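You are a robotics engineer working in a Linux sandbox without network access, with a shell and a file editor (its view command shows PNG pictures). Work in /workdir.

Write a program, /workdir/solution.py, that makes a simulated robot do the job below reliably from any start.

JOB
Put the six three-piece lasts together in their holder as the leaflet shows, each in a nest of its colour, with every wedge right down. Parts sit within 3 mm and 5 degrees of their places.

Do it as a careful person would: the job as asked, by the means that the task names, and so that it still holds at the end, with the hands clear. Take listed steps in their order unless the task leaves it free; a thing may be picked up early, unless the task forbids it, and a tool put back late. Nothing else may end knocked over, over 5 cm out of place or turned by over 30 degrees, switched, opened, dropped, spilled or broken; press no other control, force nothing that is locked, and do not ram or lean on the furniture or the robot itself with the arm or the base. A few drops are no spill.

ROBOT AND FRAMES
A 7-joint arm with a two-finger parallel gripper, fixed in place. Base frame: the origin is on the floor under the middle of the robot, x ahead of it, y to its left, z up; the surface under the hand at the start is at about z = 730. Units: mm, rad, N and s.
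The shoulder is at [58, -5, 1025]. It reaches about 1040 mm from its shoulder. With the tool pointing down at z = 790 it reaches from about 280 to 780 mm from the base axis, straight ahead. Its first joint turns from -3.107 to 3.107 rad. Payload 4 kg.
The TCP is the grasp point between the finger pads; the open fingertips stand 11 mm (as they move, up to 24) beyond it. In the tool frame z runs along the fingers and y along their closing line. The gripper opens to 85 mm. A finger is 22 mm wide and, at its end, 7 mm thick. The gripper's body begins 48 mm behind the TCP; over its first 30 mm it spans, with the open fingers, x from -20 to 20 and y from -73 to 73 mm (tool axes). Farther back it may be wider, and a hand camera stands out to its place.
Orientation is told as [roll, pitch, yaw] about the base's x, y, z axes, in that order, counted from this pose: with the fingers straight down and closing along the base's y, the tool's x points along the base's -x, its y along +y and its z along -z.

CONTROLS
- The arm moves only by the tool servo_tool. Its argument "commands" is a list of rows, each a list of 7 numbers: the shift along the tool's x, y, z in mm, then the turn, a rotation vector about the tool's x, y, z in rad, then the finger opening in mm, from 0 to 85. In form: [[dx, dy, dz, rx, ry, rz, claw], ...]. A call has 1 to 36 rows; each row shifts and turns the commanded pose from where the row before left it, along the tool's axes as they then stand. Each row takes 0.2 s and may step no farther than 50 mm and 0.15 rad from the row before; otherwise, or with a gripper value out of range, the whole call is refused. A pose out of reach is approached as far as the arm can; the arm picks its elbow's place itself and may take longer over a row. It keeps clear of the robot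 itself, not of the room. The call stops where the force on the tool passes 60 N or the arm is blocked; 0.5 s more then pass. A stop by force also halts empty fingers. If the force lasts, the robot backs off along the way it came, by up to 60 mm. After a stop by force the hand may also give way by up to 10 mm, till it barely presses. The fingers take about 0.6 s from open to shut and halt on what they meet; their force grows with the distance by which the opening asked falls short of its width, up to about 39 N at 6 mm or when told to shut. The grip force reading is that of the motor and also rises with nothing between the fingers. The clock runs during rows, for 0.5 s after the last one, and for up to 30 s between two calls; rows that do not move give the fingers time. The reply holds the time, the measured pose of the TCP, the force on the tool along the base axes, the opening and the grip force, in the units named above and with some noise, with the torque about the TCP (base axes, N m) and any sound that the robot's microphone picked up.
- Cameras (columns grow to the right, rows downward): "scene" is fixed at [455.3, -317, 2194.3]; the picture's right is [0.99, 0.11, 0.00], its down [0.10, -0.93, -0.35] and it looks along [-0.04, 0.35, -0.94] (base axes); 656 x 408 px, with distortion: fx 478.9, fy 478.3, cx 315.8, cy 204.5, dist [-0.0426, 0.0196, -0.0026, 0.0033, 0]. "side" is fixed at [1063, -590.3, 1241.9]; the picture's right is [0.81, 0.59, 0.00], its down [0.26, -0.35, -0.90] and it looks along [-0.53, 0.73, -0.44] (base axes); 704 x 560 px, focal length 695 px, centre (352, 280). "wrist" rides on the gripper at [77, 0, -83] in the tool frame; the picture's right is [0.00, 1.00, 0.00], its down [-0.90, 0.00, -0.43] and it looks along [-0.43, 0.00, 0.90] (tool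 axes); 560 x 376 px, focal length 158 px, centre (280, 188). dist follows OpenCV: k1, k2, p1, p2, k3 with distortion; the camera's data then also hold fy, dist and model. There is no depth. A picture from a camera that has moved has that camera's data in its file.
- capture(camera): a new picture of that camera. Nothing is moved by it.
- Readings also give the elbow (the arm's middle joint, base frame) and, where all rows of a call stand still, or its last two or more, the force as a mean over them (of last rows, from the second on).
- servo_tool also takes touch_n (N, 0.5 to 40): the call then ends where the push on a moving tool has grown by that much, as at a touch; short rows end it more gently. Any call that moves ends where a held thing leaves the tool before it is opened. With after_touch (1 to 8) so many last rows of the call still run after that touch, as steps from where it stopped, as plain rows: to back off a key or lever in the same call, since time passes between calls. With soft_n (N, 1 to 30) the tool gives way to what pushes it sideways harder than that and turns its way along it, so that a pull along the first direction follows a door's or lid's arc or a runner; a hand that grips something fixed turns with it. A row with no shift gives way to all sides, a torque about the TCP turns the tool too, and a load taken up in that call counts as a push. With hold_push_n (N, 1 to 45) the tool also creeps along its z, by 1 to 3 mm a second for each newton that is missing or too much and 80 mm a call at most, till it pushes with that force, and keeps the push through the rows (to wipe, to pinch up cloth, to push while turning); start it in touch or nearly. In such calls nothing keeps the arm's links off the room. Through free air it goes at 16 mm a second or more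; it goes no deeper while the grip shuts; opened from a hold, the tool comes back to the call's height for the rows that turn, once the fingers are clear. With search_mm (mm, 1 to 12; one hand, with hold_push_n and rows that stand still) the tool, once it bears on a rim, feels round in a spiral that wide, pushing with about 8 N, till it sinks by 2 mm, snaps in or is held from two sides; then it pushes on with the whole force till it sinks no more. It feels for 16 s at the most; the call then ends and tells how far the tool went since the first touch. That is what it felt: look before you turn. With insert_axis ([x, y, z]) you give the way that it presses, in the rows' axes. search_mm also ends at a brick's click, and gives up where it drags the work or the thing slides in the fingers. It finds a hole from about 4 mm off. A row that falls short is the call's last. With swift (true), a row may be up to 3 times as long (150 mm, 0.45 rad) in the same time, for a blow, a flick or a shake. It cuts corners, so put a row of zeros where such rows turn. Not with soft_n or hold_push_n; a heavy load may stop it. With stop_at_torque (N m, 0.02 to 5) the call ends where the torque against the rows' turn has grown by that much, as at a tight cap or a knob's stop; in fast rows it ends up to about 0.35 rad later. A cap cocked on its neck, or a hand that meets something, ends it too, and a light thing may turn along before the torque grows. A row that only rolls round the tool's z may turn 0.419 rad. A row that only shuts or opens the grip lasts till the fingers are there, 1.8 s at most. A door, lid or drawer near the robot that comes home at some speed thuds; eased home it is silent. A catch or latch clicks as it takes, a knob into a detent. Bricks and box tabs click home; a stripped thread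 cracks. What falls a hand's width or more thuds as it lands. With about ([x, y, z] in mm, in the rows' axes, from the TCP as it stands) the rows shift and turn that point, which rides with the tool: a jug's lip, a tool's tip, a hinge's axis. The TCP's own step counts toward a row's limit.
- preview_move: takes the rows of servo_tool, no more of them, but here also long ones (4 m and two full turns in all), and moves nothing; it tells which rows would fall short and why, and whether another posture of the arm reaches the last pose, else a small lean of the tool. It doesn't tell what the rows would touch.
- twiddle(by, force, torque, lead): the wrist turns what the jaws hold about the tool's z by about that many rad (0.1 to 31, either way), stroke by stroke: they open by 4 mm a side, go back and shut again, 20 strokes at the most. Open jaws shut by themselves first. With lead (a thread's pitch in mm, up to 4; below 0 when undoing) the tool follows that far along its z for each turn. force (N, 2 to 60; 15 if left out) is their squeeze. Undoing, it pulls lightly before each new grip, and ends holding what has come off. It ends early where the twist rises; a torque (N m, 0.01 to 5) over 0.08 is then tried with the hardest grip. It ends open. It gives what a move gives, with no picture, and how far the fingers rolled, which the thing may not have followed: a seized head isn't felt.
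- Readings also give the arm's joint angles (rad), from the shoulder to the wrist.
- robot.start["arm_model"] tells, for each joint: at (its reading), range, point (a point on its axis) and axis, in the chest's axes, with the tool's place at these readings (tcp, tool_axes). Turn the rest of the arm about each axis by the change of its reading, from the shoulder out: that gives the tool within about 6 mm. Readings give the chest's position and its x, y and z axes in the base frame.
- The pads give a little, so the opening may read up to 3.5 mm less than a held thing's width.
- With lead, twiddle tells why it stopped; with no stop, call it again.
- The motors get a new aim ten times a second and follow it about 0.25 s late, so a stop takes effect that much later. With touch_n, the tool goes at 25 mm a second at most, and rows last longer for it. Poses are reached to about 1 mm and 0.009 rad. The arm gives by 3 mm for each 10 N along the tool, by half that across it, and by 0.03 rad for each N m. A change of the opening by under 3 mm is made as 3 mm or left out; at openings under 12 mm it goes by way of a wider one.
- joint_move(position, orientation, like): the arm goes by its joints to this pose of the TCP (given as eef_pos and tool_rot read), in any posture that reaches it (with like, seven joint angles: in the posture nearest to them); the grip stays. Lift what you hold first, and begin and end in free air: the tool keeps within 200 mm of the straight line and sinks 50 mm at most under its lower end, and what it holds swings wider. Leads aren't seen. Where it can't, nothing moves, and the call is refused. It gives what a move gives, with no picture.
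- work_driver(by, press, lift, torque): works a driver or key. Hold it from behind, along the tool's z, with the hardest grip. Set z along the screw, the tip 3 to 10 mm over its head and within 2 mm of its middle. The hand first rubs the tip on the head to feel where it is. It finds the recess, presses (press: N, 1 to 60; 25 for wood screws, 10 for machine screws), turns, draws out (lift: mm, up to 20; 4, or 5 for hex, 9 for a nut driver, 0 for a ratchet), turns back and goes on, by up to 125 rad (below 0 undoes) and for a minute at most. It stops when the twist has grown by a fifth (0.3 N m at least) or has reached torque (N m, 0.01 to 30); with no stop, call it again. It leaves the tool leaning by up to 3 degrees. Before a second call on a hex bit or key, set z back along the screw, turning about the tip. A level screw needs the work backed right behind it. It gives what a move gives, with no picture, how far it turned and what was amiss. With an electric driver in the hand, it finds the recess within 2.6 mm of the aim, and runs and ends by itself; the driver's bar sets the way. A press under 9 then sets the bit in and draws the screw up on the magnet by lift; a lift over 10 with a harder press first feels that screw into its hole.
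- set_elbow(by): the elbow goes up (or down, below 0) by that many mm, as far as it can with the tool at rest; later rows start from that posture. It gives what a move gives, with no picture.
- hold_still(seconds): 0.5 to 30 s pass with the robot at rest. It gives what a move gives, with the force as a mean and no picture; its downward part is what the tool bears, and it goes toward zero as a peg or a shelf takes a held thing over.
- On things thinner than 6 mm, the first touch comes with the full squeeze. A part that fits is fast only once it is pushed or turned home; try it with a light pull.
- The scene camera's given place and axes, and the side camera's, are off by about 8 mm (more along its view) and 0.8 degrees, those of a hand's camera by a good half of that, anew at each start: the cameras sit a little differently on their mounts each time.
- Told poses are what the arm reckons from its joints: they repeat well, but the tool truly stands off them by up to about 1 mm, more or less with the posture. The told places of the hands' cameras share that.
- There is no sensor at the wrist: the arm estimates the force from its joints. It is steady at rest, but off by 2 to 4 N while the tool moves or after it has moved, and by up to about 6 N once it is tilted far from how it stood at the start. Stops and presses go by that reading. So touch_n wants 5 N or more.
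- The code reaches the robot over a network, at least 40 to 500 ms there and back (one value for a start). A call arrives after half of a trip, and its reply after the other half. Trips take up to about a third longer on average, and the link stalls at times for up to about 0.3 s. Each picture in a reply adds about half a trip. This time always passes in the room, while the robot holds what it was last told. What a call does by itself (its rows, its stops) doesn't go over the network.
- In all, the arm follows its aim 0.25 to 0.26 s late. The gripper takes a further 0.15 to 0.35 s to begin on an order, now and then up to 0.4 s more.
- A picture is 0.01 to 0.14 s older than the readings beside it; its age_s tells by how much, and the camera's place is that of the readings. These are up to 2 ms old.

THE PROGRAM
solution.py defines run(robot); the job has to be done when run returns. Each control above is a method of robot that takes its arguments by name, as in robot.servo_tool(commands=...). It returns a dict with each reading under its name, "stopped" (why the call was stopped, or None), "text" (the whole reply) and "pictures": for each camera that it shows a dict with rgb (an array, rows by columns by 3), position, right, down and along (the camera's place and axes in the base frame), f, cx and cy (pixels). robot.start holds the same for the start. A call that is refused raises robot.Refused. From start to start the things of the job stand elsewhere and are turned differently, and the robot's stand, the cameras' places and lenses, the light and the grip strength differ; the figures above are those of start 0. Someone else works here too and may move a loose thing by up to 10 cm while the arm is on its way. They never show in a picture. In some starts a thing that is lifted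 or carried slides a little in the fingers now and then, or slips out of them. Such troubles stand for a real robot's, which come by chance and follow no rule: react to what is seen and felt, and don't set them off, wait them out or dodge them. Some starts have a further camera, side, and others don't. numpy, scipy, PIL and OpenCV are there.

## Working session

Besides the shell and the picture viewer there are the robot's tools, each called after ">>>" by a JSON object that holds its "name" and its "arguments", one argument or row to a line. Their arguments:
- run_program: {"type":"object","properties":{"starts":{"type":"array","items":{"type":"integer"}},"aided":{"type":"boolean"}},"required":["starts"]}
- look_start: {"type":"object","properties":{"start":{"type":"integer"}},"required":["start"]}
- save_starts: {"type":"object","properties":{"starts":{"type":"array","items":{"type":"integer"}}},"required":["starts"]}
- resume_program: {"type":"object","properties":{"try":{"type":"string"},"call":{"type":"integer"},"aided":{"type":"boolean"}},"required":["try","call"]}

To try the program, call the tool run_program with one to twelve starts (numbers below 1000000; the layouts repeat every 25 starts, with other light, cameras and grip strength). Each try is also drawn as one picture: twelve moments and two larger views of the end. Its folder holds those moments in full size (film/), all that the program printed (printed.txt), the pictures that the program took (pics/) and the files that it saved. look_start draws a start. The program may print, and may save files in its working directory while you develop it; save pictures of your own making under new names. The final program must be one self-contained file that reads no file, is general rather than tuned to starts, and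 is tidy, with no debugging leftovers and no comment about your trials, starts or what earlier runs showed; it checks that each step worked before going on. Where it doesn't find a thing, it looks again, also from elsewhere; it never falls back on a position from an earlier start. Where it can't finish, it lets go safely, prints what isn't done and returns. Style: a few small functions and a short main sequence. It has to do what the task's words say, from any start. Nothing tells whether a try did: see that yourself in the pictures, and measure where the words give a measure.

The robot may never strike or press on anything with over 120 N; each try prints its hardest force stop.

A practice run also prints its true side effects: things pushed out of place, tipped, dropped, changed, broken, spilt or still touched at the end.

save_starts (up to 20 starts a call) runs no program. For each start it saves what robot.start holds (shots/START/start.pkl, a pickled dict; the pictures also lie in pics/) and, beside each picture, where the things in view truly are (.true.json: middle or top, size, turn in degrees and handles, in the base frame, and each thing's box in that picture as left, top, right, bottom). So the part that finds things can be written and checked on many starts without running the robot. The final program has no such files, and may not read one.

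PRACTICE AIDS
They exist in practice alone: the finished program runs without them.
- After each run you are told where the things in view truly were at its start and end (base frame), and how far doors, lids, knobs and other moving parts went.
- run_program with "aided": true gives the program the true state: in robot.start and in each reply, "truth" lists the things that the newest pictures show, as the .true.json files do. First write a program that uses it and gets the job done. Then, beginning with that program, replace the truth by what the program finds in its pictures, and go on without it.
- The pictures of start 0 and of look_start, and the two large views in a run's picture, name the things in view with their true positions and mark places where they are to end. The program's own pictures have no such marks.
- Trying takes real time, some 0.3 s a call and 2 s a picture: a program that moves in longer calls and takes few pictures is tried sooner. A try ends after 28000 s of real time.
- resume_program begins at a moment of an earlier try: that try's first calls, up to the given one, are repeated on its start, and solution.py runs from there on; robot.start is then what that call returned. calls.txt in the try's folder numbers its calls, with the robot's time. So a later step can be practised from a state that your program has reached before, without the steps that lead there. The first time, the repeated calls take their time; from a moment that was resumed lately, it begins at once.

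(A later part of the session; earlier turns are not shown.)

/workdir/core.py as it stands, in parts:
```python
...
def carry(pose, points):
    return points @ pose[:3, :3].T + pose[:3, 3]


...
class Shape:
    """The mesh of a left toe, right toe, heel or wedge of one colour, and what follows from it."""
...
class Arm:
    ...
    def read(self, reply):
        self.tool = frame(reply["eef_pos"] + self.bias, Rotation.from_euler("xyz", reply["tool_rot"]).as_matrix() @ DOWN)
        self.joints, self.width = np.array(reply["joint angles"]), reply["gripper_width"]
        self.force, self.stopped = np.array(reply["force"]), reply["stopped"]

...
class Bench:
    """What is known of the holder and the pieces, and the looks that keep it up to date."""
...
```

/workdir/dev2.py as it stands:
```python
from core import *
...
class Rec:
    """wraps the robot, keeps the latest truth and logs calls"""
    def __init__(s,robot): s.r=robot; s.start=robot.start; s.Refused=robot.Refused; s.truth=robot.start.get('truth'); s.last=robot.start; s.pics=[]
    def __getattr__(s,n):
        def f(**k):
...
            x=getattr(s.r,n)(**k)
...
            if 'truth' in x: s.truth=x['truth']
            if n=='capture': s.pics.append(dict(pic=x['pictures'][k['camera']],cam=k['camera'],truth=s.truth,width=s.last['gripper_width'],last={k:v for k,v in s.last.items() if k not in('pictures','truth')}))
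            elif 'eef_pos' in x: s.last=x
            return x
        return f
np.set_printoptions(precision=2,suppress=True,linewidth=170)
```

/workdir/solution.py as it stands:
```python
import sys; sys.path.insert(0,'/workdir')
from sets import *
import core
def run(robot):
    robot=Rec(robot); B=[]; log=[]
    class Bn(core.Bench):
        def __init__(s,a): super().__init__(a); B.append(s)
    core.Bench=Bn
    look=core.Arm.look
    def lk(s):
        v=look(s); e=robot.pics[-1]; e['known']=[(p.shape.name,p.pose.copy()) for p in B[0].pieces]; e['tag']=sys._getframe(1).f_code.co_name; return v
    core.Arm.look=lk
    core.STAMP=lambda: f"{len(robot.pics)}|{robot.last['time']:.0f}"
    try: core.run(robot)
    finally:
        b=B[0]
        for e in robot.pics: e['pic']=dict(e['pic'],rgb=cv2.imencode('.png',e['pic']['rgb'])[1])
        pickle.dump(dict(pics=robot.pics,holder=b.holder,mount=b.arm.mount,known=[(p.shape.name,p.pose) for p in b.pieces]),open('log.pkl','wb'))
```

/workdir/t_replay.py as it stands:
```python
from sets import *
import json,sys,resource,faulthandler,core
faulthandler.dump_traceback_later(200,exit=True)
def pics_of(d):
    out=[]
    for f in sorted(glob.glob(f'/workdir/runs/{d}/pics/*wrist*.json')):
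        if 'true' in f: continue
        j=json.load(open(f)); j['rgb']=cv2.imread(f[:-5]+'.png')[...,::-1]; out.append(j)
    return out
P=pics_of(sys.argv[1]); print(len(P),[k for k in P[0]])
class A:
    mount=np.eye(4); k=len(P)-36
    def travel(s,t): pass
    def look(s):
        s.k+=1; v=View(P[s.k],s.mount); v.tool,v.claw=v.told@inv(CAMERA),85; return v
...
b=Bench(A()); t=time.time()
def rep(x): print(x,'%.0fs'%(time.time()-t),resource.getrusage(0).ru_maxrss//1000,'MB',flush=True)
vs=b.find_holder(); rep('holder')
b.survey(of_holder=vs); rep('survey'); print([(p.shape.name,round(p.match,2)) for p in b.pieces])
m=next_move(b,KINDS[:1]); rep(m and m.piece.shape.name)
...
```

```bash
cd /workdir && python3 - <<'E'
t=open('dev2.py').read()
if 'faulthandler' not in t:
    t=t.replace("import pickle,time","import pickle,time,faulthandler,resource")
    t=t.replace("            x=getattr(s.r,n)(**k)\n","""            if not hasattr(Rec,'hang'): Rec.hang=open('hang.txt','w'); Rec.t=(time.time(),time.process_time())
            if time.time()-Rec.t[0]>25: print('long',len(s.pics),round(time.time()-Rec.t[0]),round(time.process_time()-Rec.t[1]),resource.getrusage(0).ru_maxrss//1000,file=Rec.hang,flush=True)
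            x=getattr(s.r,n)(**k)
            Rec.t=(time.time(),time.process_time()); faulthandler.dump_traceback_later(100,repeat=True,file=Rec.hang)
""")
    open('dev2.py','w').write(t)
t=open('t_replay.py').read()
t=t.replace("b=Bench(A())","""C=Shape.contour; Z=[]
def cz(s,l,f): Z.append(carry(l,s.points)[:,2].min()); return C(s,l,f)
Shape.contour=cz
b=Bench(A())""")+"print(len(Z),np.sort(Z)[:10])\n"
open('t_replay.py','w').write(t)
E
export OMP_NUM_THREADS=1 OPENBLAS_NUM_THREADS=1; python3 -m cProfile -s tottime t_replay.py 021_start39 2>&1 | cut -c1-150 | head -28; for d in runs/021_*; do echo $d $(stat -c %y $d/solution.py $d/notes.txt $d/film.png | cut -c12-19); done
```

```text
36 ['position', 'right', 'down', 'along', 'f', 'cx', 'cy', 'age_s', 'rgb']
holder 4s 209 MB
survey 64s 585 MB
[('green right toe', np.float64(0.69)), ('green left toe', np.float64(0.62)), ('green heel', np.float64(0.69)), ('green heel', np.float64(0.65)), ('gr
yellow right toe 66s 585 MB
17292 [82.05 82.62 82.81 83.05 83.13 83.26 83.31 83.45 83.48 83.71]
         33691342 function calls (33672973 primitive calls) in 66.789 seconds

   Ordered by: internal time

   ncalls  tottime  percall  cumtime  percall filename:lineno(function)
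   573959    6.492    0.000    6.492    0.000 {method 'reduce' of 'numpy.ufunc' objects}
    17292    5.634    0.000    8.486    0.000 core.py:162(first_hit)
   111836    4.242    0.000    4.242    0.000 {remap}
   149112    3.578    0.000    8.059    0.000 core.py:409(<genexpr>)
    37278    3.271    0.000   11.681    0.000 core.py:405(profiles)
   238891    3.142    0.000    9.652    0.000 numeric.py:1556(cross)
      240    3.062    0.013    3.062    0.013 {matchTemplate}
      346    2.785    0.008    4.864    0.014 core.py:592(rough_poses)
    18639    2.735    0.000   17.279    0.001 core.py:413(find_edges)
  1479216    2.370    0.000    3.724    0.000 numeric.py:1420(normalize_axis_tuple)
    17292    2.253    0.000   12.906    0.001 core.py:218(contour)
    17292    2.185    0.000   26.982    0.002 core.py:505(contour_among)
    39120    1.701    0.000    2.596    0.000 core.py:497(entry)
   739599    1.626    0.000    6.051    0.000 numeric.py:1482(moveaxis)
   102141    1.259    0.000    1.696    0.000 _index_tricks_impl.py:344(__getitem__)
    68328    1.255    0.000    1.255    0.000 {method 'take' of 'numpy.ndarray' objects}
        2    1.102    0.551    3.642    1.821 core.py:548(carve)
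runs/021_start31 00:55:38 01:26:51 00:00:00
runs/021_start34 00:55:38 01:25:43 00:00:00
runs/021_start36 00:55:27 01:27:22 00:00:00
runs/021_start38 00:55:27 01:28:17 00:00:00
runs/021_start39 00:55:39 00:55:41 00:00:00
runs/021_start40 00:55:27 01:26:25 00:00:00
runs/021_start42 00:55:27 01:28:54 00:00:00
runs/021_start44 00:55:39 01:29:11 00:00:00
```

>>> {"name": "run_program", "arguments": {
  "starts": [39,45],
  "aided": true
}}

```text
start 39: the program ran to its end; ended at 770 s after 568 calls; force stops 0; side effects: none; picture: runs/022_start39/film.png
truly, at the start (base frame, mm): left last toe middle [715.0, 309.0, 765.0], turned -87.0 degrees; last heel middle [687.0, -606.0, 756.0], turned -44.0 degrees; last wedge middle [495.0, -194.0, 772.0], turned 179.0 degrees; right last toe middle [715.0, -409.0, 765.0], turned -92.0 degrees; last heel middle [586.0, 326.0, 765.0], turned -85.0 degrees; last wedge middle [553.0, 72.0, 772.0], turned -156.0 degrees; left last toe middle [558.0, -419.0, 767.0], turned -163.0 degrees; last heel middle [423.0, 41.0, 767.0], turned -124.0 degrees; last wedge middle [465.0, -55.0, 774.0], turned -95.0 degrees; right last toe middle [538.0, 225.0, 767.0], turned 6.0 degrees; last heel middle [496.0, -325.0, 767.0], turned -88.0 degrees; last wedge middle [510.0, -266.0, 774.0], turned -129.0 degrees; left last toe middle [580.0, -610.0, 760.0], turned 76.0 degrees; last heel middle [498.0, 320.0, 769.0], turned -68.0 degrees; last wedge middle [433.0, -164.0, 776.0], turned 70.0 degrees; right last toe middle [652.0, 218.0, 769.0], turned 77.0 degrees
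truly, at the end (base frame, mm): left last toe middle [706.0, 112.0, 781.0], turned -90.0 degrees; last heel middle [687.0, -606.0, 756.0], turned -44.0 degrees; last wedge middle [495.0, -194.0, 772.0], turned 179.0 degrees; right last toe middle [707.0, 30.0, 781.0], turned -91.0 degrees; last heel middle [586.0, 326.0, 765.0], turned -85.0 degrees; last wedge middle [553.0, 72.0, 772.0], turned -156.0 degrees; left last toe middle [707.0, -55.0, 783.0], turned -89.0 degrees; last heel middle [423.0, 41.0, 767.0], turned -124.0 degrees; last wedge middle [465.0, -55.0, 774.0], turned -95.0 degrees; right last toe middle [708.0, -135.0, 783.0], turned -90.0 degrees; last heel middle [496.0, -325.0, 767.0], turned -88.0 degrees; last wedge middle [510.0, -266.0, 774.0], turned -129.0 degrees; left last toe middle [580.0, -610.0, 760.0], turned 76.0 degrees; last heel middle [498.0, 320.0, 769.0], turned -68.0 degrees; last wedge middle [433.0, -164.0, 776.0], turned 70.0 degrees; right last toe middle [712.0, -302.0, 785.0], turned -89.0 degrees
moved as planned: things are not where they were.
The blue right toe was not moved as planned: things are not where they were.
The blue right toe was not moved as planned: things are not where they were.
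The blue right toe was not moved as planned: things are not where they were.
The blue right toe was not moved as planned: things are not where they were.
The blue right toe was not moved as planned: things are not where they were.
The blue right toe was not moved as planned: things are not where they were.
The blue right toe was not moved as planned: things are not where they were.
The blue right toe was not moved as planned: things are not where they were.
The blue right toe was not moved as planned: things are not where they were.
The blue right toe was not moved as planned: things are not where they were.
The blue right toe was not moved as planned: things are not where they were.
The blue right toe was not moved as planned: things are not where they were.
The blue right toe was not moved as planned: things are not where they were.
The blue right toe was not moved as planned: things are not where they were.
The blue right toe was not moved as planned: things are not where they were.
The blue right toe was not moved as planned: things are not where they were.
The blue right toe was not moved as planned: things are not where they were.
The blue right toe was not moved as planned: things are not where they were.
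The blue right toe was not moved as planned: things are not where they were.
The blue right toe was not moved as planned: things are not where they were.
The blue right toe was not moved as planned: things are not where they were.
The blue right toe was not moved as planned: things are not where they were.
The blue right toe was not moved as planned: things are not where they were.
The blue right toe was not moved as planned: things are not where they were.
The blue right toe was not moved as planned: things are not where they were.
The blue right toe was not moved as planned: things are not where they were.
The blue right toe was not moved as planned: things are not where they were.
Stopped, as too many moves have failed. Not done: blue left toe in nest 5, blue right toe in nest 6, green heel in nest 1, green heel in nest 2, yellow heel in nest 3, yellow heel in nest 4, blue heel in nest 5, blue heel in nest 6, green wedge in nest 1, green wedge in nest 2, yellow wedge in nest 3, yellow wedge in nest 4, blue wedge in nest 5, blue wedge in nest 6.

start 45: the program ran to its end; ended at 1044 s after 599 calls; force stops 0; side effects: none; picture: runs/022_start45/film.png
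truly, at the start (base frame, mm): left last toe middle [194.0, 646.0, 756.0], turned 104.0 degrees; last heel middle [909.0, 29.0, 765.0], turned 68.0 degrees; last wedge middle [520.0, 109.0, 772.0], turned -48.0 degrees; right last toe middle [795.0, 75.0, 765.0], turned -47.0 degrees; last heel middle [189.0, 530.0, 765.0], turned -8.0 degrees; last wedge middle [336.0, 272.0, 772.0], turned -46.0 degrees; left last toe middle [908.0, -106.0, 758.0], turned -179.0 degrees; last heel middle [252.0, 276.0, 767.0], turned 108.0 degrees; last wedge middle [368.0, 148.0, 774.0], turned -50.0 degrees; right last toe middle [274.0, 445.0, 767.0], turned -40.0 degrees; last heel middle [580.0, -65.0, 767.0], turned 117.0 degrees; last wedge middle [585.0, 34.0, 774.0], turned -67.0 degrees; left last toe middle [755.0, -31.0, 769.0], turned 69.0 degrees; last heel middle [197.0, 319.0, 769.0], turned -20.0 degrees; last wedge middle [390.0, 70.0, 776.0], turned -138.0 degrees; right last toe middle [310.0, 558.0, 769.0], turned 63.0 degrees
truly, at the end (base frame, mm): left last toe middle [421.0, 438.0, 781.0], turned -47.0 degrees; last heel middle [373.0, 392.0, 781.0], turned -47.0 degrees; last wedge middle [392.0, 411.0, 788.0], turned -47.0 degrees; right last toe middle [479.0, 380.0, 781.0], turned -45.0 degrees; last heel middle [430.0, 331.0, 781.0], turned -46.0 degrees; last wedge middle [450.0, 350.0, 788.0], turned -45.0 degrees; left last toe middle [541.0, 321.0, 783.0], turned -44.0 degrees; last heel middle [489.0, 270.0, 783.0], turned -44.0 degrees; last wedge middle [509.0, 290.0, 790.0], turned -44.0 degrees; right last toe middle [598.0, 264.0, 783.0], turned -45.0 degrees; last heel middle [546.0, 211.0, 783.0], turned -45.0 degrees; last wedge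 middle [567.0, 231.0, 790.0], turned -45.0 degrees; left last toe middle [659.0, 205.0, 785.0], turned -45.0 degrees; last heel middle [603.0, 150.0, 785.0], turned -46.0 degrees; last wedge middle [625.0, 172.0, 792.0], turned -46.0 degrees; right last toe middle [717.0, 148.0, 785.0], turned -44.0 degrees
The yellow heel was not moved as planned: it slipped.
The green heel was not moved as planned: it slipped.
The green heel was not moved as planned: it slipped.
All six lasts are in their nests.
```

```bash
cd /workdir; ls; wc -l src/*.py; cat runs/022_start39/hang.txt 2>/dev/null | tail -30; head -150 runs/022_start39/notes.txt
```

```text
__pycache__
ba.py
build.py
cols.pkl
core.py
crops.py
dev.py
dev2.py
e1.py
e2.py
e3.py
e4.py
e5.py
e6.py
e7.py
e8.py
ed.py
exp.py
fit_heel.py
fit_heel2.py
fit_rim.py
fit_toe.py
fit_toe2.py
fit_wedge.py
fitshape.py
geo.py
he0.npy
he0full.npy
heel.pkl
heel2.pkl
mont.py
o1.py
o2.py
o3.py
pics
rim.pkl
rough.pkl
runs
sets.py
shots
solution.py
src
src_016
src_018
start0
stats.py
t1.py
t2.py
t_area.py
t_cal.py
t_case.py
t_drop.py
t_find.py
t_grips.py
t_holder.py
t_plan.py
t_replay.py
t_seat.py
toe.pkl
toe2.pkl
v
   75 src/00_head.py
    8 src/05_dev.py
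  182 src/10_shapes.py
   65 src/20_holder.py
  162 src/30_view.py
  158 src/35_find.py
  183 src/40_arm.py
  219 src/50_grasp.py
  167 src/60_bench.py
  174 src/70_hands.py
   60 src/80_main.py
 1453 total
long 35 59 59 565
0|0 unwind [0.5 0.5 -0.2 1.3 0.1 1.4 2.5]
35|94 >> yellow right toe nest 3 [540.8 217.7 758.2] lean 0.59 0.02 [666.9 -137.7] up 1.00 1.00 c 6.00
36|127 pre 0.81 [-0.6 0.7 0.1] 0.16 False
36|133 grip 48.00 48.70 [1.5 1.1 -1.0]
37|134 hold 0.80 [-0.2 0.7 0.0] [-0.9 1.0 -0.2] 48.00
38|139 hold 0.73 [-0.6 0.0 0.2] [-0.4 -1.1 -1.0] 48.00
39|141 hold 0.66 [0.6 0.1 0.0] [-0.1 1.2 0.3] 48.00
39|141 anchor [0.0 -0.0 -0.3] 0.05
39|145 low -3 [-0.5 0.7 0.5] [-0.5 0.8] 0.13 False [0.5 0.3 4.1]
40|148 conf 0.36 [-0.5 0.7 -0.0] 0.41
40|148 !! it is not seen where it was set down
44|156 >> yellow left toe nest 2 [558.4 -414.2 758.0] lean 4.83 4.99 [666.8 -54.5] up 1.00 1.00 c 5.72
45|160 pre 0.84 [-0.6 -0.6 0.4] 0.14 False
45|166 grip 51.70 52.56 [0.4 0.0 0.2]
46|167 hold 0.85 [0.3 -0.3 0.5] [-0.2 1.7 -1.0] 51.70
47|172 hold 0.88 [-0.9 -0.4 0.5] [0.9 -0.8 2.2] 51.70
48|175 hold 0.85 [1.2 -0.1 -0.7] [-0.3 -0.2 -0.2] 51.70
48|175 anchor [0.2 -0.2 -0.3] 0.16
48|179 low -3 [0.3 1.1 0.5] [0.5 1.3] 0.18 True [1.2 0.7 1.2]
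49|182 conf 0.74 [0.8 -0.1 0.0] 0.49
49|182 >> green left toe nest 0 [711.2 308.0 756.4] lean 15.34 15.01 [667.7 111.8] up 1.00 1.00 c 6.17
50|186 pre 0.56 [-0.1 0.1 -0.2] 0.21 False
50|192 grip 47.20 47.18 [0.6 0.9 1.1]
51|194 hold 0.86 [-0.4 -0.3 0.2] [0.4 1.0 -0.8] 47.20
52|196 hold 0.78 [-0.7 0.1 0.5] [-0.3 -0.1 -0.4] 47.20
53|199 hold 0.70 [0.1 -0.1 -0.2] [0.2 -0.1 0.0] 47.20
53|199 anchor [-0.1 -0.4 0.7] 0.05
53|202 low -3 [-0.1 1.2 -1.9] [0.3 1.1] 0.38 False [1.0 -1.1 2.0]
54|205 conf 0.41 [0.0 1.0 -0.0] 0.13
54|205 >> blue right toe nest 5 [660.5 215.7 758.8] lean 5.48 5.01 [665.9 -304.0] up 1.00 1.00 c 7.77
55|213 pre 0.81 [-0.9 -0.8 0.8] 0.18 False
55|219 grip 53.60 55.03 [-0.9 0.3 3.8]
56|220 hold 0.61 [1.0 0.4 0.7] [0.8 0.8 0.9] 53.60
57|227 hold 0.68 [-0.6 0.3 0.5] [0.2 -0.1 0.4] 53.60
58|229 hold 0.70 [-0.5 -0.0 0.3] [-0.2 -0.1 -0.4] 53.60
58|229 anchor [-0.1 0.4 0.2] 0.05
58|233 low -3 [0.3 1.6 -1.2] [-0.1 1.6] 0.36 False [1.2 -0.6 3.2]
59|236 conf 0.39 [0.2 2.1 -0.0] 0.09
59|236 !! it is not seen where it was set down
63|244 >> blue right toe nest 5 [706.5 -302.7 775.0] lean 5.46 5.01 [665.9 -304.0] up 1.00 1.00 c 7.77
64|248 pre 0.34 [0.2 0.3 -0.1] 0.11 False
64|248 !! things are not where they were
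68|257 new 17 ((blue right toe 0.77 [706.3 -302.7 774.7] 1.00))
68|257 >> green right toe nest 1 [711.2 -410.4 756.1] lean 15.24 15.01 [667.7 28.6] up 1.00 1.00 c 7.92
69|261 pre 0.80 [-0.1 0.2 -0.1] 0.20 False
69|267 grip 46.80 47.46 [0.3 -0.6 0.9]
70|268 hold 0.80 [-0.2 0.3 0.0] [-0.3 1.4 0.4] 46.80
71|273 hold 0.69 [-1.0 0.1 0.5] [-0.3 -0.7 0.2] 46.80
72|276 hold 0.82 [-0.0 -0.2 -0.1] [0.4 -0.1 -0.5] 46.80
72|276 anchor [-0.0 -0.2 0.5] 0.06
72|279 low -3 [-0.7 0.7 -1.8] [-0.5 0.7] 0.22 False [0.0 0.4 2.4]
73|282 conf 0.42 [-0.5 1.7 -0.0] 0.09
73|282 >> blue right toe nest 5 [706.3 -302.7 774.7] lean 0.39 0.02 [665.9 -304.0] up 1.00 1.00 c 9.10
74|286 pre 0.38 [0.1 0.2 0.0] 0.09 False
74|286 !! things are not where they were
78|294 >> blue right toe nest 5 [706.5 -302.7 775.0] lean 0.50 0.02 [665.9 -304.0] up 1.00 1.00 c 9.10
79|298 pre 0.37 [0.3 0.0 -0.0] 0.06 False
79|298 !! things are not where they were
83|306 new 17 ((blue right toe 0.82 [706.5 -302.7 774.9] 1.00))
83|306 >> blue right toe nest 5 [706.5 -302.7 774.9] lean 10.51 10.01 [665.9 -304.0] up 1.00 1.00 c 9.65
84|311 pre 0.35 [0.1 0.3 0.0] 0.09 False
84|311 !! things are not where they were
88|319 >> blue right toe nest 5 [706.3 -302.6 774.7] lean 5.25 5.01 [665.9 -304.0] up 1.00 1.00 c 7.77
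89|323 pre 0.38 [0.1 0.3 -0.0] 0.10 False
89|323 !! things are not where they were
93|331 new 17 ((blue right toe 0.76 [706.4 -302.7 774.9] 1.00))
93|331 >> blue right toe nest 5 [706.4 -302.7 774.9] lean 5.33 5.01 [665.9 -304.0] up 1.00 1.00 c 7.77
94|335 pre 0.38 [0.3 0.2 -0.1] 0.09 False
94|335 !! things are not where they were
98|344 >> blue right toe nest 5 [706.5 -302.7 775.0] lean 5.46 5.01 [665.9 -304.0] up 1.00 1.00 c 7.77
99|347 pre 0.36 [0.2 0.2 -0.1] 0.09 False
99|347 !! things are not where they were
103|356 new 17 ((blue right toe 0.74 [706.2 -302.6 774.6] 1.00))
103|356 >> blue right toe nest 5 [706.2 -302.6 774.6] lean 5.20 5.01 [665.9 -304.0] up 1.00 1.00 c 7.77
104|360 pre 0.37 [0.2 0.2 -0.1] 0.08 False
104|360 !! things are not where they were
108|368 >> blue right toe nest 5 [706.5 -302.7 774.9] lean 0.49 0.02 [665.9 -304.0] up 1.00 1.00 c 9.10
109|372 pre 0.37 [0.2 0.1 -0.0] 0.05 False
109|372 !! things are not where they were
113|380 new 17 ((blue right toe 0.76 [706.5 -302.8 774.8] 1.00))
113|380 >> blue right toe nest 5 [706.5 -302.8 774.8] lean 0.61 0.02 [665.9 -304.0] up 1.00 1.00 c 9.10
114|384 pre 0.36 [0.1 0.1 -0.0] 0.06 False
114|384 !! things are not where they were
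118|393 >> blue right toe nest 5 [706.3 -302.6 774.7] lean 5.16 5.01 [665.9 -304.0] up 1.00 1.00 c 7.77
119|396 pre 0.38 [0.1 0.2 -0.0] 0.06 False
119|396 !! things are not where they were
123|405 new 17 ((blue right toe 0.77 [706.4 -302.7 774.9] 1.00))
123|405 >> blue right toe nest 5 [706.4 -302.7 774.9] lean 5.20 5.01 [665.9 -304.0] up 1.00 1.00 c 7.77
124|409 pre 0.37 [0.2 0.2 -0.0] 0.07 False
124|409 !! things are not where they were
128|417 >> blue right toe nest 5 [706.6 -302.7 775.0] lean 15.57 15.01 [665.9 -304.0] up 1.00 1.00 c 9.42
129|421 pre 0.36 [-0.1 0.1 0.1] 0.05 False
129|421 !! things are not where they were
133|430 new 17 ((blue right toe 0.74 [706.2 -302.7 774.6] 1.00))
133|430 >> blue right toe nest 5 [706.2 -302.7 774.6] lean 0.47 0.02 [665.9 -304.0] up 1.00 1.00 c 9.10
134|434 pre 0.36 [0.1 0.3 -0.0] 0.12 False
134|434 !! things are not where they were
138|442 >> blue right toe nest 5 [706.5 -302.7 775.0] lean 5.27 5.01 [665.9 -304.0] up 1.00 1.00 c 7.77
139|446 pre 0.36 [-0.0 -0.0 0.1] 0.01 False
139|446 !! things are not where they were
143|454 new 17 ((blue right toe 0.83 [706.5 -302.8 774.8] 1.00))
143|454 >> blue right toe nest 5 [706.5 -302.8 774.8] lean 5.56 5.01 [665.9 -304.0] up 1.00 1.00 c 7.77
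144|458 pre 0.36 [0.1 0.3 0.0] 0.10 False
144|458 !! things are not where they were
148|467 >> blue right toe nest 5 [706.3 -302.6 774.7] lean 0.46 0.02 [665.9 -304.0] up 1.00 1.00 c 9.10
149|470 pre 0.39 [0.2 0.2 -0.0] 0.09 False
149|470 !! things are not where they were
153|478 new 17 ((blue right toe 0.76 [706.5 -302.7 774.9] 1.00))
153|478 >> blue right toe nest 5 [706.5 -302.7 774.9] lean 5.20 5.01 [665.9 -304.0] up 1.00 1.00 c 7.77
154|483 pre 0.36 [0.1 0.2 0.0] 0.06 False
154|483 !! things are not where they were
158|491 >> blue right toe nest 5 [706.6 -302.7 774.9] lean 5.59 5.01 [665.9 -304.0] up 1.00 1.00 c 7.77
159|495 pre 0.38 [0.1 0.3 -0.0] 0.11 False
159|495 !! things are not where they were
163|503 new 17 ((blue right toe 0.76 [706.3 -302.6 774.6] 1.00))
163|503 >> blue right toe nest 5 [706.3 -302.6 774.6] lean 5.20 5.01 [665.9 -304.0] up 1.00 1.00 c 7.77
164|507 pre 0.36 [-0.0 0.2 0.1] 0.05 False
164|507 !! things are not where they were
168|516 >> blue right toe nest 5 [706.5 -302.7 775.0] lean 5.29 5.01 [665.9 -304.0] up 1.00 1.00 c 7.77
169|519 pre 0.36 [0.1 0.2 -0.0] 0.08 False
169|519 !! things are not where they were
173|527 new 17 ((blue right toe 0.77 [706.5 -302.7 774.8] 1.00))
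173|527 >> blue right toe nest 5 [706.5 -302.7 774.8] lean 5.60 5.01 [665.9 -304.0] up 1.00 1.00 c 7.77
174|532 pre 0.37 [0.1 0.2 -0.0] 0.08 False
174|532 !! things are not where they were
178|540 >> blue right toe nest 5 [706.3 -302.6 774.7] lean 5.22 5.01 [665.9 -304.0] up 1.00 1.00 c 7.77
179|544 pre 0.35 [0.2 0.2 -0.1] 0.09 False
179|544 !! things are not where they were
183|552 new 17 ((blue right toe 0.78 [706.4 -302.7 774.9] 1.00))
183|552 >> blue right toe nest 5 [706.4 -302.7 774.9] lean 5.16 5.01 [665.9 -304.0] up 1.00 1.00 c 7.77
184|556 pre 0.38 [0.0 0.2 0.0] 0.06 False
184|556 !! things are not where they were
188|564 >> blue right toe nest 5 [706.6 -302.7 774.8] lean 5.59 5.01 [665.9 -304.0] up 1.00 1.00 c 7.77
189|568 pre 0.37 [-0.1 0.2 0.1] 0.08 False
189|568 !! things are not where they were
193|577 new 17 ((blue right toe 0.77 [706.2 -302.6 774.5] 1.00))
193|577 >> blue right toe nest 5 [706.2 -302.6 774.5] lean 5.11 5.01 [665.9 -304.0] up 1.00 1.00 c 7.77
194|581 pre 0.38 [0.1 0.3 -0.0] 0.10 False
194|581 !! things are not where they were
198|591 >> blue right toe nest 5 [706.6 -302.7 775.0] lean 5.29 5.01 [665.9 -304.0] up 1.00 1.00 c 7.77
199|594 pre 0.35 [0.1 -0.0 -0.0] 0.04 False
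199|594 !! things are not where they were
203|602 new 17 ((blue right toe 0.79 [706.5 -302.7 774.8] 1.00))
203|602 >> blue right toe nest 5 [706.5 -302.7 774.8] lean 10.51 10.01 [665.9 -304.0] up 1.00 1.00 c 9.65
204|607 pre 0.35 [0.0 0.2 0.0] 0.05 False
204|607 !! things are not where they were
208|616 >> blue right toe nest 5 [706.3 -302.7 774.8] lean 5.16 5.01 [665.9 -304.0] up 1.00 1.00 c 7.77
209|619 pre 0.35 [0.1 0.2 -0.0] 0.08 False
209|619 !! things are not where they were
213|627 new 17 ((blue right toe 0.76 [706.4 -302.7 774.9] 1.00))
```

```bash
cd /workdir; cat src/00_head.py src/05_dev.py src/10_shapes.py src/20_holder.py | cut -c1-220
```

```text
"""Puts six three-piece lasts together in their holder: the toes, then the heels, then the wedges.

Poses are 4x4 matrices in the base frame, in mm. The three pieces of a last share one frame:
its origin lies on the sole under the wedge, y points to the toe and z up.
"""
from collections import Counter
from contextlib import suppress
from dataclasses import dataclass
from functools import cache, cached_property, partial
from itertools import islice, product

import cv2
import numpy as np
from numpy.linalg import inv, norm
from scipy import ndimage
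from scipy.interpolate import CubicSpline
from scipy.spatial import ConvexHull, cKDTree
from scipy.spatial.transform import Rotation

GREEN, YELLOW, BLUE = range(3)
COLOURS = ("green", "yellow", "blue")
UP = np.array([0.0, 0.0, 1.0])


class Trouble(Exception):
    """A step did not work out."""


# ---------------------------------------------------------------- poses

def unit(v):
    return v / (norm(v, axis=-1, keepdims=True) + 1e-12)


def turn(axes, degrees):
    return Rotation.from_euler(axes, degrees, degrees=True).as_matrix()


def frame(place=(0, 0, 0), axes=np.eye(3)):
    pose = np.eye(4)
    pose[:3, :3], pose[:3, 3] = axes, place
    return pose


def carry(pose, points):
    return points @ pose[:3, :3].T + pose[:3, 3]


def nudge(step, about=np.zeros(3)):
    """The motion that turns by the rotation vector step[3:] about a point and shifts by step[:3]."""
    axes = Rotation.from_rotvec(step[3:]).as_matrix()
    return frame(about + step[:3] - axes @ about, axes)


def swing(start, goal):
    """The rotation vector of the shortest turn from one direction to another."""
    axis = np.cross(start, goal)
    return unit(axis) * np.arctan2(norm(axis), start @ goal)


def raised(pose, height):
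    return frame(UP * height) @ pose


def degrees_between(a, b):
    return np.degrees(Rotation.from_matrix(a[:3, :3].T @ b[:3, :3]).magnitude())


def bearing(v):
    return np.degrees(np.arctan2(v[1], v[0]))


def corners(low, high):
    return np.array(list(product(*zip(low, high))), float)


STAMP = lambda: ''
def NOTE(*a):
    def f(x):
        if isinstance(x, (list, tuple)): return '(' + ' '.join(map(f, x)) + ')'
        if isinstance(x, np.ndarray): return '[' + ' '.join('%.1f' % v for v in x.ravel()) + ']'
        return '%.2f' % x if isinstance(x, (float, np.floating)) else str(x)[:60]
    print(STAMP(), *map(f, a), file=open('notes.txt', 'a'))
# ---------------------------------------------------------------- the pieces

SIZES = (0.874, 0.932, 1.0)
HEIGHT, GAP, TAPER = 58.7, 7.9, 0.049  # the cut faces lie at y = +-(GAP + TAPER * z)
GROOVE, TONGUE, KNOB = (4.9, 5.75), (4.45, 5.0), (7.0, 5.0, 14.5)
STATIONS = np.array([0, 0.18, 0.38, 0.57, 0.76, 0.92, 1, 0.92, 0.76, 0.57, 0.38, 0.18, 0])
# Level by level, for the largest size: z, the length from the cut face, and x at the stations along it.
RIGHT_TOE = np.array([
    (0, 73.6, 17.2, 20.4, 25.3, 24.9, 18.1, 7.5, -5.5, -18.4, -27.0, -28.6, -25.3, -21.3, -17.2),
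    (2, 74.7, 18.8, 21.6, 26.4, 26.6, 18.3, 7.7, -5.4, -19.4, -27.6, -29.1, -25.9, -21.7, -18.7),
    (5, 74.8, 19.8, 22.6, 27.3, 27.1, 19.4, 8.4, -6.3, -20.8, -27.6, -29.4, -26.2, -21.8, -19.8),
    (10, 75.5, 20.2, 23.2, 27.8, 27.3, 19.2, 8.2, -7.1, -21.8, -26.4, -29.1, -26.2, -21.5, -20.3),
    (16, 72.2, 20.3, 23.2, 27.1, 26.6, 19.4, 8.4, -6.7, -20.2, -25.4, -27.6, -25.3, -21.3, -20.3),
    (23, 62.0, 20.9, 22.8, 25.3, 25.0, 19.9, 8.7, -5.5, -17.0, -22.4, -24.6, -23.7, -21.3, -20.9),
    (31.4, 43.7, 21.6, 21.9, 22.3, 22.1, 18.5, 8.6, -3.7, -12.8, -18.1, -20.4, -21.3, -21.6, -21.6),
    (37, 36.1, 19.4, 18.2, 18.0, 18.0, 15.6, 7.7, -2.7, -11.0, -15.6, -17.9, -18.8, -19.4, -19.4),
    (43, 28.7, 17.0, 14.7, 14.4, 14.0, 12.5, 6.8, -1.8, -9.3, -13.1, -15.1, -16.4, -16.9, -17.0),
    (50, 24.1, 14.3, 13.3, 13.4, 11.4, 9.9, 5.9, -0.8, -7.4, -10.7, -12.8, -14.1, -14.5, -14.3),
    (56, 20.8, 13.0, 12.7, 12.5, 10.1, 8.4, 5.5, -0.1, -6.3, -9.2, -11.1, -12.4, -12.9, -13.0),
    (58.7, 19.0, 11.2, 11.0, 10.6, 9.8, 8.2, 5.4, 0.1, -5.5, -8.3, -9.9, -10.7, -11.1, -11.2)])
HALF_HEEL = np.array([
    (0, 41.1, 17.0, 18.4, 18.4, 17.1, 14.0, 8.2), (2, 41.8, 18.7, 19.6, 19.8, 18.6, 15.4, 9.1),
    (5, 42.9, 19.8, 20.7, 20.9, 19.5, 16.5, 10.9), (12, 43.7, 20.2, 21.2, 21.5, 20.3, 17.1, 11.4),
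    (21, 43.2, 20.6, 21.6, 21.6, 20.3, 17.2, 11.3), (31.4, 40.5, 21.7, 21.7, 21.3, 20.1, 17.2, 11.1),
    (40, 37.2, 18.2, 18.6, 18.2, 17.1, 14.8, 9.7), (50, 33.7, 14.4, 15.0, 14.7, 13.8, 12.0, 7.9),
    (56, 31.5, 13.0, 13.1, 12.8, 12.1, 10.6, 7.4), (58.7, 29.7, 11.2, 11.0, 10.8, 10.3, 9.1, 6.2)])


def subdivide(counts):
    """Cuts segments into pieces: for each piece, its segment and where along it its middle lies."""
    which = np.repeat(np.arange(len(counts)), counts)
    first = np.repeat(np.cumsum(counts) - counts, counts)
    return which, (np.arange(len(which)) - first + 0.5) / counts[which]


def loft(rings, cap):
    """Corners and triangles of the solid through rings that run anticlockwise, from the lowest up."""
    levels, count = np.shape(rings)[:2]
    faces = [face[::-1] for face in cap] + [np.add(face, (levels - 1) * count) for face in cap]
    for level, j in product(range(levels - 1), range(count)):
        a, b = level * count + j, level * count + (j + 1) % count
        c, d = a + count, b + count
        faces += [(a, b, d), (a, d, c)] if j < count // 2 else [(a, b, c), (b, d, c)]
    return np.reshape(rings, (-1, 3)), np.array(faces)


def grooved_piece(table, size):
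    """A toe, or a heel turned round: a stack of outlines that begin and end at the groove."""
    half, depth = GROOVE
    smooth = CubicSpline(np.arange(13), np.eye(13))(np.linspace(0, 12, 25))
    rings = []
    for z, length, *xs in table * size:
        x = np.r_[half, half, smooth @ xs, -half, -half]
        y = np.r_[depth, 0, smooth @ STATIONS * length, 0, depth] + GAP * size + TAPER * z
        rings.append(np.c_[x, y, np.full(29, z)])
    cap = [(0, j, j + 1) for j in range(1, 14)] + [(0, 14, 28)] + [(28, j, j + 1) for j in range(14, 27)]
    return loft(rings, cap)


def wedge_body(size):
    top, (half, depth) = 58.0 * size, TONGUE
    levels = [(0, 17.1, 3, 0.01), (2.79, 19.9, 3, 0.01), (2.8, 19.9, 3, 2.5), (9, 20.4, half, depth),
              (30.6 * size, 21.75, half, depth), (top - 2.8, 12.5, half, depth), (top, 11.2, half, depth)]
    rings = []
    for z, width, x, out in levels:
        y = GAP * size + TAPER * z
        side = np.array([(x, -y - out), (x, -y), (width * size, -y), (width * size, y), (x, y), (x, y + out)])
        rings.append(np.c_[np.r_[side, -side], np.full(12, z)])
    cap = [(2, 3, 4), (2, 4, 1), (4, 5, 6), (4, 6, 7), (1, 4, 7)]
    return loft(rings, cap + [np.add(face, 6) % 12 for face in cap])


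def wedge_knob(size):
    radius, *heights = KNOB
    circle = turn("z", np.arange(16)[:, None] * 22.5)[:, :, 0] * radius
    return loft([circle + UP * (58.0 * size + z) for z in heights], [(0, j, j + 1) for j in range(1, 15)])


def first_hit(rays, triangles):
    """How many of its lengths each ray from the origin runs till it enters the solid."""
    normals = np.cross(triangles[:, 1] - triangles[:, 0], triangles[:, 2] - triangles[:, 0])
    offsets = (normals * triangles[:, 0]).sum(1)
    triangles, normals, offsets = (a[offsets < 0] for a in (triangles, normals, offsets))
    sides = np.cross(triangles, triangles[:, [1, 2, 0]])
    within = (rays @ sides[:, 0].T <= 0) & (rays @ sides[:, 1].T <= 0) & (rays @ sides[:, 2].T <= 0)
    return np.where(within, offsets / np.minimum(rays @ normals.T, -1e-12), np.inf).min(1)


class Shape:
    """The mesh of a left toe, right toe, heel or wedge of one colour, and what follows from it."""

    def __init__(self, name, colour):
        self.name, self.colour, self.kind = f"{COLOURS[colour]} {name}", colour, name.split()[-1]
        size = SIZES[colour]
        if name == "wedge":
            points, faces = wedge_body(size)
        elif name == "heel":
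            points, faces = grooved_piece(np.c_[HALF_HEEL, 0 * HALF_HEEL[:, 0], -HALF_HEEL[:, :1:-1]], size)
            points = points * [-1, -1, 1]
        else:
            points, faces = grooved_piece(RIGHT_TOE if name == "right toe" else
                                          np.c_[RIGHT_TOE[:, :2], -RIGHT_TOE[:, :1:-1]], size)
        self.painted = len(points)  # the points after these belong to the steel knob
        volumes = np.linalg.det(points[faces]) / 6
        self.volume = volumes.sum()
        self.middle = volumes @ points[faces].sum(1) / 4 / self.volume
        if name == "wedge":
            knob, knob_faces = wedge_knob(size)
            points, faces = np.r_[points, knob], np.r_[faces, knob_faces + len(points)]
        self.points, self.faces, triangles = points, faces, points[faces]
        spans = np.cross(triangles[:, 1] - triangles[:, 0], triangles[:, 2] - triangles[:, 0])
        self.normals = unit(spans)
        owner = {(face[i - 1], face[i]): k for k, face in enumerate(faces.tolist()) for i in range(3)}
        edges = np.array([(a, b, k, owner[b, a]) for (a, b), k in owner.items() if a < b])
        self.edges, self.edge_faces = edges[:, :2], edges[:, 2:]
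        self.sharp = np.prod(self.normals[self.edge_faces], 1).sum(1) < 0.7
        areas = norm(spans, axis=1) / 2
        which = np.searchsorted(np.cumsum(areas), np.arange(5, areas.sum(), 10))
        blend = np.random.default_rng(0).dirichlet(np.ones(3), len(which))
        self.skin, self.skin_normals = np.einsum("ij,ijk->ik", blend, triangles[which]), self.normals[which]
        hull = ConvexHull(points)
        self.outer = points[hull.vertices]
        facets = points[hull.simplices]
        planes = hull.equations[np.argsort(-norm(np.cross(facets[:, 1] - facets[:, 0], facets[:, 2] - facets[:, 0]), axis=1))]
        self.planes = planes[np.unique(np.round(planes[:, :3] * 5), True, axis=0)[1]]  # of the hull's main facets
        feet = self.middle - planes[:, :3] * (planes @ np.r_[self.middle, 1])[:, None]
        downs = planes[(feet @ planes[:, :3].T + planes[:, 3]).max(1) < 0.2, :3]
        self.sides = downs[~np.tril(downs @ downs.T > 0.94, -1).any(1)]  # the directions in which it can lie down

    def resting(self, down):
        """The pose in which it lies on the origin with a direction of its own pointing down."""
        axes = nudge(np.r_[0, 0, 0, swing(unit(down + 1e-6), -UP)])[:3, :3]
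        return frame(-axes @ self.middle * [1, 1, 0] - UP * (self.outer @ axes[2]).min(), axes)

    def contour(self, local, f):
        """The visible outline and creases, with the piece at that pose in a camera's frame: points on
        them, their normals in the picture, whether the background lies beyond, and each one's length."""
        points = carry(local, self.points)
        front = ((self.normals @ local[:3, :3].T * points[self.faces[:, 0]]).sum(1) < 0)[self.edge_faces]
        drawn = np.flatnonzero((front[:, 0] != front[:, 1]) | (self.sharp & front[:, 0]))
        start, end = points[self.edges[drawn].T]
        run = (end[:, :2] / end[:, 2:] - start[:, :2] / start[:, 2:]) * f
        counts = np.ceil(norm(run, axis=1) / 3 + 1e-9).astype(int)
        which, share = subdivide(counts)
        spots = start[which] + (end - start)[which] * share[:, None]
        normals = (unit(run)[:, ::-1] * np.where(front[drawn, :1], [-1, 1], [1, -1]))[which]
        rays, aside = spots / spots[:, 2:], np.c_[normals, 0 * share] / f
        near, far = np.split(first_hit(np.r_[rays + 0.02 * aside, rays + 2.5 * aside], points[self.faces]), 2)
        keep = (near > spots[:, 2] - 1) & (np.isinf(near) == np.isinf(far))
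        outline = np.isinf(near) & (self.edges[drawn[which], 0] < self.painted)
        return spots[keep], normals[keep], outline[keep], (norm(run, axis=1) / counts)[which][keep]


shape_of = cache(Shape)
NAMES = ("left toe", "right toe", "heel", "wedge")
KINDS = ("toe", "heel", "wedge")  # in the leaflet's order
ABOUT_FACE = frame(axes=turn("z", 180))  # a wedge is the same either way round


def shape_for(kind, nest):
    """Nests 0, 2 and 4 are for left feet."""
    return shape_of(NAMES[nest % 2] if kind == "toe" else kind, nest // 2)


FULL_SET = Counter(shape_for(*place) for place in product(KINDS, range(6)))


@dataclass(eq=False)
class Piece:
    shape: Shape
    pose: np.ndarray
    match: float = 0.0  # the share of its outline that was found in the pictures

    @property
    def middle(self):
        return carry(self.pose, self.shape.middle)

    @property
    def outer(self):
        return carry(self.pose, self.shape.outer)



# ---------------------------------------------------------------- the holder
# Its frame lies in the middle of the plate's top, with x along the row and y toward the toes.

HOLDER_Z, PITCH, RIM_Z, RIM_RADIUS = 755.0, 83.15, 2.3, 2.3
RIM = np.array([  # the middle line of the largest right nest's rim
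    (0, -70.8), (6.6, -70.5), (12.3, -67.3), (17.2, -62.4), (21.3, -53.8), (23.5, -42.8), (28.1, 0.5),
    (31.2, 31.8), (29, 37.3), (24.5, 46.3), (16.4, 56.9), (9.5, 63.5), (4.8, 67.1), (-1.2, 69),
    (-6.4, 69.6), (-12.1, 69.4), (-17.3, 67.8), (-22.1, 64.6), (-25.8, 59.6), (-28.7, 53), (-30.2, 45.4),
    (-31.3, 31.8), (-28.1, 0.5), (-23.5, -42.8), (-21.3, -53.8), (-17.2, -62.4), (-12.3, -67.3), (-6.6, -70.5)])


@cache
def rim_line(nest):
    """Points and tangents along a rim, in the holder's frame. Nests 0, 2 and 4 are for left feet."""
    size = SIZES[nest // 2]
    outward = unit(np.roll(RIM, -1, 0) - np.roll(RIM, 1, 0))[:, ::-1] * [1, -1]
    line = (RIM * size + outward * 2.75 * (1 - size)) * [1 if nest % 2 else -1, 1]
    line = np.c_[line + [(nest - 2.5) * PITCH, 0], np.full(len(line), RIM_Z)]
    steps = np.roll(line, -1, 0) - line
    which, share = subdivide(np.maximum(1, norm(steps, axis=1) // 4).astype(int))
    return line[which] + steps[which] * share[:, None], unit(steps)[which]


@cache
def rim_points(colour):
    return cKDTree(np.vstack([rim_line(nest)[0] for nest in (2 * colour, 2 * colour + 1)]))


def nest_pose(holder, nest):
    return holder @ frame(((nest - 2.5) * PITCH, -16.45 * SIZES[nest // 2], 0))


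SLABS = np.array([  # low and high corners of the bench, the board, its lip and the plate
    ((-900, -600, -60), (900, 600, -25)), ((-441, -263, -60), (443, 123, -16)),
    ((-441, 109, -60), (443, 123, -4)), ((-258, -88, -60), (258, 88, 0))])


def floor_z(points, margin=0):
    """The height of what lies under points or within a margin of them, all in the holder's frame."""
    flat = points[..., None, :2]
    within = ((flat > SLABS[:, 0, :2] - margin) & (flat < SLABS[:, 1, :2] + margin)).all(-1)
    return np.where(within, SLABS[:, 1, 2], -60).max(-1)


def spot_holder(view):
    """The rough pose at which the coloured rims match a picture best, and how well they do."""
    cell, low = 4.0, np.array([-400.0, -1100.0])
    x, y = np.meshgrid(np.arange(400) * cell + low[0], np.arange(550) * cell + low[1])
    pixels = view.project(np.dstack([x, y, np.full_like(x, HOLDER_Z)])).astype("f4")
    lines = cv2.morphologyEx(view.tints, cv2.MORPH_TOPHAT, np.ones((5, 5), "u1"))
    lines = cv2.remap(np.minimum(lines, 0.3), pixels, None, cv2.INTER_LINEAR)
    lines = cv2.GaussianBlur(lines, (0, 0), 1.0) - cv2.GaussianBlur(lines, (0, 0), 4.0)
    best = (0.0, None)
    for angle in range(0, 360, 3):
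        stencil = np.zeros((135, 135, 3), "f4")
        for nest in range(6):
            i, j = np.round(rim_line(nest)[0] @ turn("z", angle)[:2].T / cell + 67).astype(int).T
            stencil[j, i, nest // 2] = 1
        match = cv2.matchTemplate(lines, stencil, cv2.TM_CCORR) / stencil.sum()
        _, score, _, at = cv2.minMaxLoc(match)
        if score > best[0]:
            best = (score, frame((*(low + (np.array(at) + 67) * cell), HOLDER_Z), turn("z", angle)))
    return best
```

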